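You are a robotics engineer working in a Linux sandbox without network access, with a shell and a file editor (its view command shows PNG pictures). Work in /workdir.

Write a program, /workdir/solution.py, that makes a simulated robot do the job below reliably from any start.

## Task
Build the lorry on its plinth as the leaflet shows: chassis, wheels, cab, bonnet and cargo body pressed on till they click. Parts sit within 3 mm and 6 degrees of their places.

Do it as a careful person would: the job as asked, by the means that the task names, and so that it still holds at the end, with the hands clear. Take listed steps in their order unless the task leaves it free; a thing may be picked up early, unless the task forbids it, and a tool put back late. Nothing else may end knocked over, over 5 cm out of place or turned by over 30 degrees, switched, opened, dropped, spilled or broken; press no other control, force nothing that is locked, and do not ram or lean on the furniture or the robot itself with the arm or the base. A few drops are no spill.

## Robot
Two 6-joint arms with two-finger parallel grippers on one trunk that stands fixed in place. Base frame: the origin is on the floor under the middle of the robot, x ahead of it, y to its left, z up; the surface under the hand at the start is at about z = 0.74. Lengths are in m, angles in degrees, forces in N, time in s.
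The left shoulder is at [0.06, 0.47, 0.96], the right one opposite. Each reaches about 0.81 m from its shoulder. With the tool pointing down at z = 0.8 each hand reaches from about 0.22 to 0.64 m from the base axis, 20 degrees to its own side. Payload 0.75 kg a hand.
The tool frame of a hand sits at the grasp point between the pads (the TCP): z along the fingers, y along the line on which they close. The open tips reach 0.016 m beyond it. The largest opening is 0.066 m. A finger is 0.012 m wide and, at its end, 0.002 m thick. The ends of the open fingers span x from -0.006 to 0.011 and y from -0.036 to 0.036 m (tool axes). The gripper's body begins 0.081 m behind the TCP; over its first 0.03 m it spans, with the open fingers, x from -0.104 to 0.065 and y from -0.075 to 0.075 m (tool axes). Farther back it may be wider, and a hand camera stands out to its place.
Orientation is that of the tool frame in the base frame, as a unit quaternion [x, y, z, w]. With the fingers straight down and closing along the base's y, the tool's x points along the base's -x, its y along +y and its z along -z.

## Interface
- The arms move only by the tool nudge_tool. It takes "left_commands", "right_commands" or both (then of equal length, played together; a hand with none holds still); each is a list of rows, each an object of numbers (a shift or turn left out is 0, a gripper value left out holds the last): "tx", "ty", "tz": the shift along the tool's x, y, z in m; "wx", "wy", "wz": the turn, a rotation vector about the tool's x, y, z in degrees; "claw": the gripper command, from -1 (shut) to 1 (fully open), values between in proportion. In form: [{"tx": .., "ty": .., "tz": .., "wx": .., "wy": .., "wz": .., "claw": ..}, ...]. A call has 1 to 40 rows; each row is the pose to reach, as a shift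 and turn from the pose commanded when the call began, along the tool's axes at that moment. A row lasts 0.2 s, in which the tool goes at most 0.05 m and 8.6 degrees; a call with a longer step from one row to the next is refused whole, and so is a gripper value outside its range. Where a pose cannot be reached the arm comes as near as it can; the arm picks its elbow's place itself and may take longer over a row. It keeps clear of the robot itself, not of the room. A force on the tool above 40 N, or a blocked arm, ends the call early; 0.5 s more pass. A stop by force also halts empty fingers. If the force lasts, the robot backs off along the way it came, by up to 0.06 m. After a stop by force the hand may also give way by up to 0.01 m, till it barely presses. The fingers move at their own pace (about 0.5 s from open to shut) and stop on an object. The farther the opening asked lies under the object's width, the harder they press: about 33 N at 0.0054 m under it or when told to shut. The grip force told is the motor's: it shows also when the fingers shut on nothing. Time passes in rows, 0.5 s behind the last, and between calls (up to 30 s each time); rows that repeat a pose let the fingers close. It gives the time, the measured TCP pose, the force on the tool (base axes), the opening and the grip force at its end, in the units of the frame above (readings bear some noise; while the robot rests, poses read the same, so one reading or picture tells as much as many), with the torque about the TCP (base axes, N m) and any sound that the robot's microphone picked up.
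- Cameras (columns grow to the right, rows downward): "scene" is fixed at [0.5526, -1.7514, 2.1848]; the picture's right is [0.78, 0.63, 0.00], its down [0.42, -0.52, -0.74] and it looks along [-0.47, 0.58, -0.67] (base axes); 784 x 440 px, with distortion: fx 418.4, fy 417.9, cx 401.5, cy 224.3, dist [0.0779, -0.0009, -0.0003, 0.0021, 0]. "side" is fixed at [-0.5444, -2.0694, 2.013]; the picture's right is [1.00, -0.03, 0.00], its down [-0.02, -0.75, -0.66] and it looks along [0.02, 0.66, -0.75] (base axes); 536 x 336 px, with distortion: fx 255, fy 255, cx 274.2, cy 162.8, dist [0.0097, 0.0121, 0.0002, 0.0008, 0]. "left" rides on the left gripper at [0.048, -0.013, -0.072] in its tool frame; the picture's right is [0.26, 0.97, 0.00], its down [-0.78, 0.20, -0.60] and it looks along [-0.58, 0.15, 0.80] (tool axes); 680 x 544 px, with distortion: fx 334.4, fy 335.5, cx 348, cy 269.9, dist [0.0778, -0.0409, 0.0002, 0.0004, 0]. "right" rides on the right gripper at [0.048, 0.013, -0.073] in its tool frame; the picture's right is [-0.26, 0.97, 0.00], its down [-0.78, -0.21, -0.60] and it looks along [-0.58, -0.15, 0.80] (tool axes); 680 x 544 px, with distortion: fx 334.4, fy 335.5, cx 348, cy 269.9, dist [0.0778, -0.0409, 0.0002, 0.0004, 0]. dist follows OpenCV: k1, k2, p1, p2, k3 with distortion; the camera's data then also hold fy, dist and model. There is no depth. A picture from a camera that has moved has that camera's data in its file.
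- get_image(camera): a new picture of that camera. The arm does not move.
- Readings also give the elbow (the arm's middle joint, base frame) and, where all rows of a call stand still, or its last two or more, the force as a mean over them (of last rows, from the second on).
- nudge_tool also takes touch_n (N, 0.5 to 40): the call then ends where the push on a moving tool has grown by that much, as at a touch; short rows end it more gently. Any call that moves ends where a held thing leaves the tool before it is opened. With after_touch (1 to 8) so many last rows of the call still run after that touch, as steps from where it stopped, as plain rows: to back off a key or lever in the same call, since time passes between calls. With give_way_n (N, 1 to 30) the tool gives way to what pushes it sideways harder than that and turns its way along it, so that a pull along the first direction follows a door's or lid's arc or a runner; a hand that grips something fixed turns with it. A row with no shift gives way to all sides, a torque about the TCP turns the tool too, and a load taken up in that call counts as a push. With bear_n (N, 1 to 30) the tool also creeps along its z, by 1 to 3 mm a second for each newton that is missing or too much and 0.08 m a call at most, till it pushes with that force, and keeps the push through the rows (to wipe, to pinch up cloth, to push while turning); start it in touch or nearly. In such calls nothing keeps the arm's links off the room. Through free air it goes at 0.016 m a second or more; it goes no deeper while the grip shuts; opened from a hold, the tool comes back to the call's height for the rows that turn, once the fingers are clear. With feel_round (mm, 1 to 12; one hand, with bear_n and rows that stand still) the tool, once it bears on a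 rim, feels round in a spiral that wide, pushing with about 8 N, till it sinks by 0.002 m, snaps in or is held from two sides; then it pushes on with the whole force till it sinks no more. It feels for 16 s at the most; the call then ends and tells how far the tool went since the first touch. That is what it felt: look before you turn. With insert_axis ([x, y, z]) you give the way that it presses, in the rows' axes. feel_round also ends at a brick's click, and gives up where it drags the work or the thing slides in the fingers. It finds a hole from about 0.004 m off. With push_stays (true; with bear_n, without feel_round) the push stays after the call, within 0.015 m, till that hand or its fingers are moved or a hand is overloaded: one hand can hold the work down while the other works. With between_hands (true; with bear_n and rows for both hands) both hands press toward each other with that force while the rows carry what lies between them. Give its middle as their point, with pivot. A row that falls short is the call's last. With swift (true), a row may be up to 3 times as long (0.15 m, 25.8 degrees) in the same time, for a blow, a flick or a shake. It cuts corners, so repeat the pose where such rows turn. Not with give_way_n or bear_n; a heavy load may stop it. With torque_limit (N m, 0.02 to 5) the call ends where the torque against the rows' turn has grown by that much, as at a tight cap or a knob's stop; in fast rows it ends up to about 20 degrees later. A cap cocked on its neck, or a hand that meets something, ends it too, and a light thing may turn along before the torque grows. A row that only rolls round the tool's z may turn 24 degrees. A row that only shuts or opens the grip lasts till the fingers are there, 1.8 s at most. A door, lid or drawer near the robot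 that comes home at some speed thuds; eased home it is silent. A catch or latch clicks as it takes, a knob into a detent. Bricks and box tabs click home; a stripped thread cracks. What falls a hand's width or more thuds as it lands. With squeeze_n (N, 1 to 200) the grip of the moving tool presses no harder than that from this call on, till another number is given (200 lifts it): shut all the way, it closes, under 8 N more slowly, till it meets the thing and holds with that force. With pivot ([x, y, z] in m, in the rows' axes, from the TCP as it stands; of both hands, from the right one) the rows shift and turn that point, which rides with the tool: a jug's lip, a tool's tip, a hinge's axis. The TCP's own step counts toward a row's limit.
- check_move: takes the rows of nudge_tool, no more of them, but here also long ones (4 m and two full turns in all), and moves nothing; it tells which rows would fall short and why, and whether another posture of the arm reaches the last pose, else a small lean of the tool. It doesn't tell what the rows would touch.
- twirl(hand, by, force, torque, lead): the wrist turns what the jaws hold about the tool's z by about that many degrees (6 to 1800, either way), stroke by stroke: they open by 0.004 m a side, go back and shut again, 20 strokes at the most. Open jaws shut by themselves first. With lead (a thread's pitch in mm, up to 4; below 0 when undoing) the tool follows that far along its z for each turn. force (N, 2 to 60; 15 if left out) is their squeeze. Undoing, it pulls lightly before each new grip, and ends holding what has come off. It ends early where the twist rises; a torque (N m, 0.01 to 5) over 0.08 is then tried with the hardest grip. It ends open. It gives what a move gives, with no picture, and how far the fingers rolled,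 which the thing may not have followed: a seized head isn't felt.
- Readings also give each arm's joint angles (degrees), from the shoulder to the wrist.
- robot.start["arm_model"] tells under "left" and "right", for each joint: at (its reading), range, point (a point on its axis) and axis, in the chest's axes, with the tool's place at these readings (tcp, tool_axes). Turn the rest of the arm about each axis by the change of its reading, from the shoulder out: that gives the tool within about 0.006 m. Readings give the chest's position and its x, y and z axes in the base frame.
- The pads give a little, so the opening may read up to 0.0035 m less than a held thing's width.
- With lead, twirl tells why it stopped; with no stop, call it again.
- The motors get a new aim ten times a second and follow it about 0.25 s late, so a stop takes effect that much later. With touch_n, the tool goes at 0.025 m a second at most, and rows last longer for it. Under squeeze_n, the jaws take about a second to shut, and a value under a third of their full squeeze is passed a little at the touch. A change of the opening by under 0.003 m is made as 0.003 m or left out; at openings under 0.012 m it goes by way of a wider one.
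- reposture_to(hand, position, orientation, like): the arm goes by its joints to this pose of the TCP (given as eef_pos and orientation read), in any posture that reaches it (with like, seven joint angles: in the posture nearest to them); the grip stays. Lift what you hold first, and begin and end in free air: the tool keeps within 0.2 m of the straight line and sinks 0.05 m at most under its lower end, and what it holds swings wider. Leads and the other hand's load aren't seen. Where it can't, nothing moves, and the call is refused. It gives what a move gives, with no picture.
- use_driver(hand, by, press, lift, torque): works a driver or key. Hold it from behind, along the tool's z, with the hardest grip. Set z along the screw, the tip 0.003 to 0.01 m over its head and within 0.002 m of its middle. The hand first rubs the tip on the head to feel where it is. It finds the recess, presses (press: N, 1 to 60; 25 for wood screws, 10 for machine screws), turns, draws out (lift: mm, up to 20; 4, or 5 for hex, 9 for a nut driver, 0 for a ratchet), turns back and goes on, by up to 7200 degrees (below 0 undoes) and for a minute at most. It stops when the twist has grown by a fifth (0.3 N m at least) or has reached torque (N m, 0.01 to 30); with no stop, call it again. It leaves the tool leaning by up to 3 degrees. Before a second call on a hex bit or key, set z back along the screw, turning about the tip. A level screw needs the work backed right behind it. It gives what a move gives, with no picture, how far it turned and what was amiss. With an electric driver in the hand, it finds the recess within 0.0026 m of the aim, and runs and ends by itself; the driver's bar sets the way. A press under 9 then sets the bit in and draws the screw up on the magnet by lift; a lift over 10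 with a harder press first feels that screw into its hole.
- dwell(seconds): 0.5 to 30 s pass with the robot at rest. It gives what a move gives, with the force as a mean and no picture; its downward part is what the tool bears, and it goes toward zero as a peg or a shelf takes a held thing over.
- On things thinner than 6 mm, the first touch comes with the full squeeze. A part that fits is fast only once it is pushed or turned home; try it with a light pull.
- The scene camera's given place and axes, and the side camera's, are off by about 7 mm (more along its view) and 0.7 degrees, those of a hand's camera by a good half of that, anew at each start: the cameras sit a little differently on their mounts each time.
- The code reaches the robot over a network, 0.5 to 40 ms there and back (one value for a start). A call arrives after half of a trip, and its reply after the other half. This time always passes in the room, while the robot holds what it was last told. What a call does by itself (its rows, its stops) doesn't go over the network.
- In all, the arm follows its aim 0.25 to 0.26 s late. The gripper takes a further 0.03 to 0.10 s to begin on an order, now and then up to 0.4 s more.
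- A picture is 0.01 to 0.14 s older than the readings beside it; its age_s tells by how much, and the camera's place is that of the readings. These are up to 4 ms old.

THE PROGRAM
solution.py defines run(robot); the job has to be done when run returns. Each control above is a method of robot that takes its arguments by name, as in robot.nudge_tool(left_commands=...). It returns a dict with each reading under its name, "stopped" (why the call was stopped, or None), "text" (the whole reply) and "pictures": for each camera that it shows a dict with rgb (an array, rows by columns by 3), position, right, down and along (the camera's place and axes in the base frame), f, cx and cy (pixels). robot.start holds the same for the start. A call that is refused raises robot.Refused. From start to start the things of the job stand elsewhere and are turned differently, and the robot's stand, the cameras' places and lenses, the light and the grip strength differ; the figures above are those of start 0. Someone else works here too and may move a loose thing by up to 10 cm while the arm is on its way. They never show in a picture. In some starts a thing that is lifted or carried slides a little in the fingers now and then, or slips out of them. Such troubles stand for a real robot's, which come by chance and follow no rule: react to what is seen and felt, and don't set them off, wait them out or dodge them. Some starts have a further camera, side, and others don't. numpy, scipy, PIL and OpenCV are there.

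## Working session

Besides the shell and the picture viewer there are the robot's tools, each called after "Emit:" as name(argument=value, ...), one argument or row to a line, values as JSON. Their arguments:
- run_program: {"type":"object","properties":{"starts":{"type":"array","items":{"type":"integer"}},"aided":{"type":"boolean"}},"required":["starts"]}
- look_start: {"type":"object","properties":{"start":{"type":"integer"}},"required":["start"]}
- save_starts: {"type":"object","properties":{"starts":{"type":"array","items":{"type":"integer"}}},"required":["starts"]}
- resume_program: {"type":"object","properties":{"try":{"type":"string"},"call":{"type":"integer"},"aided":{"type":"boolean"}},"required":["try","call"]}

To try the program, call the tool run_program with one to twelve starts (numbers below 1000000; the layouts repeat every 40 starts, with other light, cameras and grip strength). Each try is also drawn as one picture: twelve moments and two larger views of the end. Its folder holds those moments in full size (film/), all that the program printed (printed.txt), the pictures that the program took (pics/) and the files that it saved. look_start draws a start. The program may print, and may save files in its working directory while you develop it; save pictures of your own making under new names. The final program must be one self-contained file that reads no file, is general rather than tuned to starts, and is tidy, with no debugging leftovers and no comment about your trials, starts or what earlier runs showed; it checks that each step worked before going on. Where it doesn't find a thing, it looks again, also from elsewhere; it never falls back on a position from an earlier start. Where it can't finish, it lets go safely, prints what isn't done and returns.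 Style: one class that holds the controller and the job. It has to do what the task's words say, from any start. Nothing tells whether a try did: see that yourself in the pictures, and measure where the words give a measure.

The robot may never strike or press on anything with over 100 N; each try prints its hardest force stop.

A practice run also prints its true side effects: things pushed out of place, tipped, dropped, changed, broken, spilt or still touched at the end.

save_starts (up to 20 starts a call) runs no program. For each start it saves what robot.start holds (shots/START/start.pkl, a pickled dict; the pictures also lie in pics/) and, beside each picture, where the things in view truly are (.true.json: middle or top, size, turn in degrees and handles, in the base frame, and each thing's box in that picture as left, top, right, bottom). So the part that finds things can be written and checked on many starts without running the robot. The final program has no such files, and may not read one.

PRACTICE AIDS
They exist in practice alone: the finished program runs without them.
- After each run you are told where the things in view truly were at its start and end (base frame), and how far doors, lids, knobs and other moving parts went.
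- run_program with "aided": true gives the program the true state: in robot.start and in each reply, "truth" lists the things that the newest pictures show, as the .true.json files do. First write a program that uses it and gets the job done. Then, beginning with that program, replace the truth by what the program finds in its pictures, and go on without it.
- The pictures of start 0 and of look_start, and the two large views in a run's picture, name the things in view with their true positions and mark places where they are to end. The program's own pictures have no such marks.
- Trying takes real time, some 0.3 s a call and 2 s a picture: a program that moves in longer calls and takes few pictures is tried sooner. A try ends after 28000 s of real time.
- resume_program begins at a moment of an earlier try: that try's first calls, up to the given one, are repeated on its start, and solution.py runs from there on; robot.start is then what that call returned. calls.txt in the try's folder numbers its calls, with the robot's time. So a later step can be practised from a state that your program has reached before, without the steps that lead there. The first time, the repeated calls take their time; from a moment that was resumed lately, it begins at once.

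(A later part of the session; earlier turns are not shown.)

```bash
cd /workdir; ls; wc -l src/*.py; ls tries 2>/dev/null | tail -20
```

```text
__pycache__
dev
pics
runs
shots
solution.py
src
start0
   174 src/a_geo.py
   142 src/b_parts.py
   156 src/c_see.py
   158 src/d_arm.py
   282 src/e_state.py
   209 src/f_find.py
   259 src/g_move.py
   132 src/h_plan.py
   439 src/i_job.py
  1951 total
```

```bash
cd /workdir; cat src/a_geo.py src/b_parts.py
```

```text
import re
from types import SimpleNamespace as Record

import cv2
import numpy as np
from scipy.linalg import block_diag
from scipy.spatial import ConvexHull, cKDTree
from scipy.spatial.transform import Rotation

X, Y, Z = np.eye(3)
QUARTER_TURNS = Rotation.create_group('O').as_matrix()
DIRECTIONS = np.array([[np.sqrt(1 - h * h) * np.cos(2.4 * k), np.sqrt(1 - h * h) * np.sin(2.4 * k), h]
                       for k, h in enumerate(np.linspace(-0.99, 0.99, 100))])


# ---------------------------------------------------------------- poses (4 x 4, metres)

def unit(v):
    return v / np.maximum(np.linalg.norm(v, axis=-1, keepdims=True), 1e-12)


def turn(axis, degrees):
    return cv2.Rodrigues(unit(np.asarray(axis, float)) * np.radians(degrees))[0]


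def pose(position=(0, 0, 0), rotation=np.eye(3)):
    T = np.tile(np.eye(4), np.broadcast_shapes(np.shape(position)[:-1], np.shape(rotation)[:-2]) + (1, 1))
    T[..., :3, :3], T[..., :3, 3] = rotation, position
    return T


def inverse(T):
    return pose(-T[:3, :3].T @ T[:3, 3], T[:3, :3].T)


def apply(T, points):
    return np.asarray(points) @ T[:3, :3].T + T[:3, 3]


def step(v):
    """The pose of a shift and a rotation vector."""
    return pose(v[:3], cv2.Rodrigues(np.array(v[3:6], float))[0])


def gap(A, B):
    """The shift and rotation vector that lead from A to B, in A's axes."""
    T = inverse(A) @ B
    return np.r_[T[:3, 3], Rotation.from_matrix(T[:3, :3]).as_rotvec()]


def adjoint(T):
    """Carries a small motion given in T's own axes into the axes that T is given in."""
    R, p = T[:3, :3], T[:3, 3]
    return np.block([[R, np.cross(p, R.T).T], [np.zeros((3, 3)), R]])


# ---------------------------------------------------------------- shapes: unions of convex solids (millimetres)

def ring(axis, outline, level):
    return np.insert(np.asarray(outline, float), 'xyz'.index(axis), level, axis=1)


def prism(axis, outline, low, high, paint):
    return ring(axis, outline, low), ring(axis, outline, high), paint


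def box(x, y, z, paint):
    return prism('z', [(x[0], y[0]), (x[1], y[0]), (x[1], y[1]), (x[0], y[1])], z[0], z[1], paint)


def rod(axis, at, radius, low, high, paint, tip=None):
    """A cylinder or, with a tip radius, a cone."""
    angles = np.arange(20) * np.pi / 10
    circle = np.c_[np.cos(angles), np.sin(angles)] * 1.006
    return ring(axis, at + circle * radius, low), ring(axis, at + circle * (tip or radius), high), paint


def mirrored(solids, axis='y'):
    flip = 1 - 2 * np.eye(3)['xyz'.index(axis)]
    return solids + [(a * flip, b * flip, paint) for a, b, paint in solids]


def shape(solids, spacing=0.001):
    """Face planes for ray casting and points along all edges."""
    planes, corners, rows = [], [], []
    for index, (a, b, _) in enumerate(solids):
        a, b, n = a / 1000, b / 1000, len(a)
        a2, b2 = np.roll(a, -1, 0), np.roll(b, -1, 0)
        normals = unit(np.vstack([np.cross(b2 - a, b - a2), np.cross(a, a2).sum(0), np.cross(b, b2).sum(0)]))
        corners.append(np.vstack([a, b]))
        middles = np.vstack([(a + a2 + b + b2) / 4, a.mean(0), b.mean(0)])
        normals *= np.sign(((middles - corners[-1].mean(0)) * normals).sum(1))[:, None]
        planes.append(np.c_[normals, (normals * middles).sum(1)][np.arange(22) % (n + 2)])
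        for i in range(n):
            for p, q, other in ((a[i], a2[i], n), (b[i], b2[i], n + 1), (a[i], b[i], (i - 1) % n)):
                length = np.linalg.norm(q - p)
                count = max(1, round(length / spacing))
                along = (np.arange(count)[:, None] + 0.5) / count
                facts = np.r_[unit(q - p), normals[i], normals[other], index, length / count]
                rows.append(np.c_[p + along * (q - p), np.tile(facts, (count, 1))])
    rows, every = np.vstack(rows), np.vstack(corners)
    return Record(planes=np.array(planes), corners=corners, paints=np.array([PAINTS.index(s[2]) for s in solids]),
                  lows=np.array([c.min(0) for c in corners]), highs=np.array([c.max(0) for c in corners]),
                  low=every.min(0), high=every.max(0), size=np.linalg.norm(np.ptp(every, axis=0)),
                  points=rows[:, :3], tangents=rows[:, 3:6],
                  faces=rows[:, 6:12].reshape(-1, 2, 3), solid=rows[:, 12].astype(int), lengths=rows[:, 13],
                  lottery=np.arange(len(rows)) * 0.6180339887 % 1)


def centre(form):
    return (form.low + form.high) / 2


def cast(items, origin, rays):
    """First hit of each ray among (shape, pose) items: distance, item, paint and normal."""
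    n = len(rays)
    hit = Record(t=np.full(n, 9.0), item=np.full(n, -1), paint=np.full(n, -1), normal=np.zeros((n, 3)))
    for index, (form, T) in enumerate(items):
        o, d = (origin - T[:3, 3]) @ T[:3, :3], rays @ T[:3, :3]
        slope = 1 / np.where(np.abs(d) < 1e-9, 1e-9, d)
        t0, t1 = (form.low - o) * slope, (form.high - o) * slope
        enter = np.minimum(t0, t1).max(1)
        some = np.flatnonzero((np.maximum(t0, t1).min(1) > np.maximum(enter, 0)) & (enter < hit.t))
        if not len(some):
            continue
        enter, leave = 0, 9
        for k in range(3):
            t0, t1 = (np.outer(slope[some, k], side[:, k] - o[k]) for side in (form.lows, form.highs))
            enter, leave = np.maximum(enter, np.minimum(t0, t1)), np.minimum(leave, np.maximum(t0, t1))
        ray, solid = np.nonzero(leave > enter)
        ray, pairs = some[ray], np.arange(len(ray))
        rate = (form.planes[solid, :, :3] @ d[ray, :, None])[..., 0]
        reach = (form.planes[..., 3] - form.planes[..., :3] @ o)[solid] / np.where(rate == 0, 1e-12, rate)
        entries = np.where(rate < 0, reach, -9)
        face = entries.argmax(1)
        t = entries[pairs, face]
        good = np.flatnonzero((t > 0) & (t < np.where(rate < 0, 9, reach).min(1)) & (t < hit.t[ray]))
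        good = good[np.argsort(-t[good])]
        ray, solid = ray[good], solid[good]
        hit.t[ray], hit.item[ray], hit.paint[ray] = t[good], index, form.paints[solid]
        hit.normal[ray] = form.planes[solid, face[good], :3] @ T[:3, :3].T
    return hit


def aspects(form, count=150):
    """For each of the DIRECTIONS: points that show on a shape from there, their paints and the area that shows."""
    spread = np.outer(np.arange(1, 1200), [0.7548776662, 0.5698402910]) % 1
    corners, seen = np.vstack(form.corners), []
    for direction in DIRECTIONS:
        across = np.linalg.svd((corners - centre(form)) @ (np.eye(3) - np.outer(direction, direction)), full_matrices=False)[2][:2]
        flat, eye = (corners - centre(form)) @ across.T, centre(form) + 2 * direction
        rays = unit((flat.min(0) + spread * np.ptp(flat, axis=0)) @ across - 2 * direction)
        hit = cast([(form, np.eye(4))], eye, rays)
        some = np.resize(np.flatnonzero(hit.item == 0), count)
        seen.append((eye + rays[some] * hit.t[some, None], hit.paint[some], (hit.item == 0).mean() * np.ptp(flat, axis=0).prod()))
    points, paints, areas = map(np.array, zip(*seen))
    return Record(points=np.float32(points - centre(form)), paints=paints, areas=areas)


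def rests(form, is_round):
    """The turns in which a shape lies on one of its large sides, each with the height of its middle."""
    hull, sides = ConvexHull(np.vstack(form.corners)), [[-Z, 0.0]]
    a, b, c = hull.points[hull.simplices.T]
    areas = np.linalg.norm(np.cross(b - a, c - a), axis=1)
    for k in np.argsort(-areas):
        normal = hull.equations[k, :3]
        same = [side for side in sides if (abs(side[0][2] - normal[2]) < 0.3 if is_round else side[0] @ normal > 0.93)]
        if same:
            same[0][1] += areas[k]
        else:
            sides.append([normal, areas[k]])
    turns = [Rotation.align_vectors([-Z], [normal])[0].as_matrix() for normal, area in sides
             if area > 0.2 * max(side[1] for side in sides) or normal[2] == -1]
    return [(R, -((hull.points - centre(form)) @ R[2]).min()) for R in turns]


# ---------------------------------------------------------------- the kit (millimetres; x to the lorry's rear, z up)

# Log brightness and two log colour ratios of each paint, and how much light and shade spread them.
PALETTE = dict(
    mat=(4.5, -0.33, -0.02, 0.45, 0.07, 0.08), wood=(5.1, 0.10, -0.31, 0.35, 0.06, 0.08),
    slate=(4.8, -0.04, 0.03, 0.4, 0.06, 0.07), brass=(4.2, 0.21, -1.05, 0.6, 0.12, 0.35),
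    steel=(5.1, -0.02, -0.05, 0.6, 0.08, 0.1), black=(4.25, -0.045, 0.0, 0.45, 0.07, 0.08),
    hole=(3.5, -0.08, -0.06, 0.45, 0.15, 0.25), tan=(4.95, 0.16, -0.51, 0.45, 0.07, 0.1),
    floor=(4.35, 0.21, -0.56, 0.45, 0.07, 0.12), glass=(4.8, -0.2, 0.13, 0.45, 0.07, 0.12),
    red=(4.6, 0.83, -0.5, 0.45, 0.2, 0.16), grey=(5.0, -0.07, 0.02, 0.4, 0.06, 0.07),
    iron=(4.55, -0.08, 0.01, 0.45, 0.07, 0.08), leather=(4.3, 0.37, -0.46, 0.45, 0.1, 0.12),
    olive=(4.35, -0.085, -0.42, 0.45, 0.06, 0.12), blue=(4.5, -0.47, 0.68, 0.5, 0.12, 0.16),
    cream=(5.35, 0.02, -0.14, 0.35, 0.06, 0.08), amber=(4.85, 0.42, -0.73, 0.45, 0.2, 0.28),
    stand=(4.45, 0.16, -0.52, 0.5, 0.08, 0.13), tyre=(3.95, -0.02, -0.01, 0.45, 0.07, 0.08),
    grille=(4.0, -0.05, -0.18, 0.55, 0.14, 0.2), finger=(3.8, 0.0, -0.02, 0.5, 0.07, 0.09))
PAINTS = list(PALETTE)
TONES, SPREADS = np.array(list(PALETTE.values()), np.float32).reshape(-1, 2, 3).transpose(1, 0, 2)


def span(half, middle=0.0):
    return middle - half, middle + half


def peg(at, radius, low, high, paint):
    return [rod('z', at, radius, low, high - 1.5, paint), rod('z', at, radius, high - 1.5, high, paint, radius - 0.8)]


def hole(at, radius, level):
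    return rod('z', at, radius, level - 0.02, level + 0.02, 'hole')


def bevelled(a, b, top, bottom=0.01):
    """The outline of a rectangle with its upper and lower corners cut."""
    return [(a[0] + bottom, b[0]), (a[1] - bottom, b[0]), (a[1], b[0] + bottom), (a[1], b[1] - top),
            (a[1] - top, b[1]), (a[0] + top, b[1]), (a[0], b[1] - top), (a[0], b[0] + bottom)]


def mat_solids(side):
    """A parts mat with its wheel cradles and, on the right, the slotted holders."""
    solids = [prism('z', bevelled(span(165), span(165), 4.7, 4.7), 0, 8, 'mat')]
    for offset in (-1, 1):
        solids += [box(span(21, x), span(1.9, 128.2 * side + 11.7 * offset), (8, 25.4), 'stand') for x in CRADLES]
        solids += [box(span(2.8, x + 5.8 * offset), span(30, -18), (8, 16.7), 'stand') for x in HOLDERS if side < 0]
    return solids


def kit_solids():
    kit = {}
    kit['plinth'] = [box(span(155), span(72), (0, 11.7), 'slate')]
    for x, radius in ((-34.8, 4.7), (40.4, 3.3)):
        kit['plinth'] += [rod('z', (x, 0), 10.7, 11.7, 16.3, 'brass', 8), rod('z', (x, 0), 7.9, 16.3, 48, 'brass')]
        kit['plinth'] += peg((x, 0), radius, 48, 57, 'steel')
    kit['chassis'] = [box((-138.4, 144), span(19.9), (14.2, 24), 'black'),
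                      box((-144, -138.4), span(43.7), (14.8, 22.8), 'black'), hole((-33, 0), 5.2, 24), hole((42, 0), 3.7, 24)]
    for x in (-98.1, 87.4):
        kit['chassis'] += [prism('y', bevelled(span(7, x), span(7, 7.6), 3.5, 3.5), -30.3, 30.3, 'black'),
                           rod('y', (x, 7.6), 3.3, -44.2, 44.2, 'steel')]
    for x, y, radius in ((-130.3, 12, 2.8), (-130.3, -12, 2.8), (-106.2, 0, 3.3), (-82.1, 0, 2.3), (-47.9, 0, 3.3),
                         (-11.9, 0, 2.3), (13.1, 12, 2.8), (13.1, -12, 2.8), (62.1, 0, 3.3), (122.2, 0, 2.3)):
        kit['chassis'].append(rod('z', (x, y), radius, 24, 32, 'black', radius - 0.4))
    kit['wheel'] = [rod('z', (0, 0), 25.9, -6.6, 6.6, 'tyre'), rod('z', (0, 0), 15.2, 9, 9.15, 'tan'), hole((0, 0), 4, -9.1)]
    kit['wheel'] += mirrored([rod('z', (0, 0), 25.9, 6.6, 9.1, 'tyre', 23)], 'z')
    kit['radiator'] = [prism('x', bevelled(span(22), (0, 44.2), 6.1), -6.1, 6.1, 'tan'), rod('z', (0, 0), 2.9, 44, 46.8, 'steel'),
                       box(span(6.12), span(18), (6.6, 37.3), 'grille')]
    kit['engine'] = [box(span(21.9), span(12.9), (0, 24.1), 'iron'), box((-20.1, 7.8), span(9), (24.1, 30.3), 'red'),
                     rod('z', (15.3, 0), 6, 24.1, 35, 'black')]
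    kit['cab'] = [box(span(29.9), span(45.9), (0, 8.8), 'tan'), box((-20.9, 26.6), span(43.1), (1, 8.9), 'floor'),
                  box((-30, -20.9), span(46), (0.1, 43.9), 'tan'), box((26.6, 30), span(46), (0.1, 72), 'tan'),
                  box((-27.7, -23.3), span(42.3), (43, 43.92), 'floor'), box((26.58, 30.02), span(22), (50.1, 64.1), 'black'),
                  hole((-18.8, 0), 3.4, 8.9), hole((17, 0), 2.5, 8.9), rod('z', (-11.8, -20.9), 2.4, 8.9, 18, 'black')]
    kit['cab'] += mirrored([box(span(29), (43.1, 46.05), (0.1, 35.9), 'tan'), box((18.3, 29.9), (38.1, 45.9), (0.1, 71.9), 'tan'),
                            rod('z', (23.6, 40.1), 2.4, 71.9, 79, 'tan'), rod('z', (11.8, 14.8), 2, 8.9, 17.5, 'floor'),
                            rod('z', (11.8, 26.8), 2, 8.9, 17.5, 'floor')])
    kit['bonnet'] = [prism('x', bevelled(span(23.4), (43.7, 50), 6.2), -28.3, 35.3, 'tan')]
    kit['bonnet'] += mirrored([box((-28.3, 35.3), (20.4, 23.4), (0, 43.7), 'tan'), box((-28.2, 35.2), (17, 20.4), (6, 43.7), 'tan'),
                               rod('x', (40, 27.7), 5.2, -21.9, -15, 'black', 3), rod('x', (40, 27.7), 5, -22.2, -21.9, 'steel')])
    for (x0, z0), (x1, z1) in (((-35, 12.2), (-23, 22.2)), ((-23, 22.2), (19.1, 22.2)), ((19.1, 22.2), (35.2, 7.1))):
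        kit['bonnet'] += mirrored([prism('y', [(x0, z0), (x1, z1), (x1, z1 - 2.5), (x0, z0 - 2.5)], 23.4, 52.1, 'black')])
    kit['steering'] = [rod('z', (0, 0), 7.45, 0, 3, 'black'), rod('z', (0, 0), 7.45, 3, 5, 'black', 4.9),
                       rod('z', (0, 0), 4.9, 5, 33.5, 'black'), rod('z', (0, 0), 4, 33.5, 36.1, 'black')]
    rim = rod('y', (9.65, 37), 1.9, 0, 0, 'black')[0]
    kit['steering'] += [(rim @ turn(Z, angle), rim @ turn(Z, angle + 22.5), 'black') for angle in np.arange(0, 360, 22.5)]
    kit['seat'] = [box(span(12), span(12.7), (0, 9.7), 'black'), prism('y', bevelled(span(12), (9.7, 15.5), 2), -13, 13, 'leather'),
                   prism('y', bevelled((5.1, 12), (13, 44), 1.9), -12.2, 12.2, 'leather')]
    kit['windscreen'] = [box(span(2), span(42), (0, 38), 'tan')] + mirrored([box(span(2.02), (1.7, 37.9), (15, 35.1), 'glass')])
    kit['roof'] = [prism('x', [(-46, 0), (46, 0), (46, 8.2), (42.3, 11.6), (15.1, 13.6), (-15.1, 13.6), (-42.3, 11.6), (-46, 8.2)],
                         -29, 29, 'cream')] + [box((-28.2, -22.2), span(2.9, y), (12.6, 16), 'amber') for y in (-13, 0, 13)]
    kit['tank'] = [box(span(8.6), span(18.9), (0, 10), 'black'), prism('y', bevelled(span(9.9), (9.4, 31), 3.7, 3.7), -28, 28, 'grey')]
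    kit['tank'] += mirrored([prism('y', bevelled(span(10.1), (9.2, 31.2), 3.8, 3.8), 15.5, 18.6, 'black')])
    kit['cargo'] = [box(span(60), span(49.9), (12.3, 15.9), 'olive'), box((-60.01, -56.1), span(50.01), (12.3, 48), 'olive'),
                    box(span(48), span(20), (0, 12.3), 'olive')] + peg((20, 0), 3.4, 15.9, 29.2, 'steel')
    kit['cargo'] += mirrored([box(span(59.9), (46.4, 50), (12.3, 40.1), 'olive'), box((49, 51.9), (42.2, 46.4), (15.9, 40), 'olive'),
                              box((56.7, 59.8), (42.2, 46.4), (15.9, 40), 'olive')] + peg((-35, 22), 3.6, 15.9, 26.1, 'olive'))
    kit['drum'] = [rod('z', (0, 0), 14.2, 0, 42.4, 'blue'), hole((0, 0), 4, 0)]
    kit['tailgate'] = [box(span(2), span(46), (0, 26), 'olive')] + mirrored([box(span(2.02), (27.9, 38.2), (17.4, 23.4), 'red')])
    return kit


CRADLES, HOLDERS = (-118.1, -28), (98.3, 140.3)
ROUND = ('wheel', 'steering', 'drum')
REVERSIBLE = ('radiator', 'windscreen', 'tank', 'tailgate')
# The steps that end with a click, each with the point on its part where a fingertip can press it home.
CLICKS = {0: (3, 0, 24), 7: (0, 0, 8.9), 8: (3, 0, 50), 15: (0, 0, 15.9), **dict.fromkeys((1, 2, 3, 4), (0, 0, 9.1))}

# The leaflet's steps: part, its place on the plinth, its turn about x there, and the depth to which it engages.
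STEPS = [('chassis', (-1.7, 0, 33.8), 0, 9),
         ('wheel', (-99.8, 39.8, 41.4), -90, 13.5), ('wheel', (85.7, 39.8, 41.4), -90, 13.5),
         ('wheel', (-99.8, -39.8, 41.4), 90, 13.5), ('wheel', (85.7, -39.8, 41.4), 90, 13.5),
         ('radiator', (-132, 0, 57.8), 0, 8), ('engine', (-95.9, 0, 57.8), 0, 8), ('cab', (-30.7, 0, 57.8), 0, 8),
         ('bonnet', (-96.8, 0, 51.8), 0, 50), ('steering', (-42.5, -20.9, 66.7), 0, 9),
         ('seat', (-18.9, -20.8, 66.7), 0, 9), ('seat', (-18.9, 20.8, 66.7), 0, 9), ('windscreen', (-56.2, 0, 91.8), 0, 10),
         ('roof', (-30.2, 0, 129.8), 0, 7), ('tank', (11.4, 0, 57.8), 0, 8), ('cargo', (90.4, 0, 57.8), 0, 8),
         ('drum', (55.4, 22, 73.7), 0, 10), ('drum', (55.4, -22, 73.7), 0, 10), ('wheel', (110.4, 0, 82.8), 0, 13),
         ('tailgate', (144.7, 0, 73.7), 0, 24)]
CARRIERS = [-1] + [0] * 8 + [7] * 5 + [0] * 2 + [15] * 4
ON_RIGHT_MAT = (3, 4, 12, 13, 15, 16, 17, 18, 19)
FINDING_ORDER = (1, 2, 3, 4, 12, 19, 0, 7, 8, 15, 13, 18, 16, 17, 14, 6, 5, 10, 11, 9)
# The steps whose parts come in a cradle or holder: the place on the mat and the turn about x.
STANDS = {1: ((-118.1, 128.2, 34), -90), 2: ((-28, 128.2, 34), -90), 3: ((-118.1, -128.2, 34), 90),
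          4: ((-28, -128.2, 34), 90), 12: ((140.3, -18, 8), 0), 19: ((98.3, -18, 8), 0)}

# Where each part can be pinched: the point between the fingertips, the closing axis, the width and a cost.
PINCHES = dict(
    chassis=[((x, 0, 18), Y, 39.8, abs(x + 4) / 20) for x in (-24, -4, 16)],
    wheel=[((0, 0, z), Y, 51.8, z / 4) for z in (0, 2)],
    radiator=[((0, 0, 30), X, 12.2, 0), ((0, 0, 28), Y, 44, 0.3)],
    engine=[((0, 0, 15), Y, 25.8, 0), ((0, 0, 15), X, 43.8, 0.3)],
    cab=[((0, 0, 35), X, 60, 0), ((-25.5, 0, 34), X, 9.1, 0.6), ((28.3, 0, 62), X, 3.4, 1.5),
         ((0, 32, 34), X, 60, 2), ((0, -32, 34), X, 60, 2)]
    + [((x, y, z), Y, 3, 1.5) for x, z in ((-2, 28), (8, 30)) for y in (-44.5, 44.5)],
    bonnet=[((4, 0, 35), Y, 46.8, 0)],
    steering=[((0, 0, 35.5), Y, 23.2, 0), ((0, 0, 20), Y, 9.8, 1)],
    seat=[((7.5, 0, 38), Y, 24.4, 0), ((5.5, 0, 39), Y, 24.4, 0.4), ((0, 0, 9), Y, 26, 0.5), ((8.5, 0, 33), X, 6.9, 0.5), ((0, 0, 7), X, 24, 0.5)],
    windscreen=[((0, y, 29), X, 4, abs(y) / 40) for y in (-24, 0, 24)],
    roof=[((0, y, 6.5), X, 58, abs(y) / 30) for y in (-20, 0, 20)],
    tank=[((x, 0, 21), Y, 56, abs(x) / 10) for x in (-3, 0, 3)] + [((0, 0, 21), X, 19.8, 0)],
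    cargo=[((-58, y, 37), X, 3.9, 0.2 + abs(y) / 40) for y in (-20, 0, 20)]
    + [((x, y, 29), Y, 3.6, abs(x) / 40) for x in (-25, 0, 25) for y in (-48.2, 48.2)],
    drum=[((0, 0, 30), Y, 28.4, 0), ((0, 0, 21), Y, 28.4, 0.3)],
    tailgate=[((0, y, 19), X, 4, abs(y) / 40) for y in (-20, 0, 20)])
```

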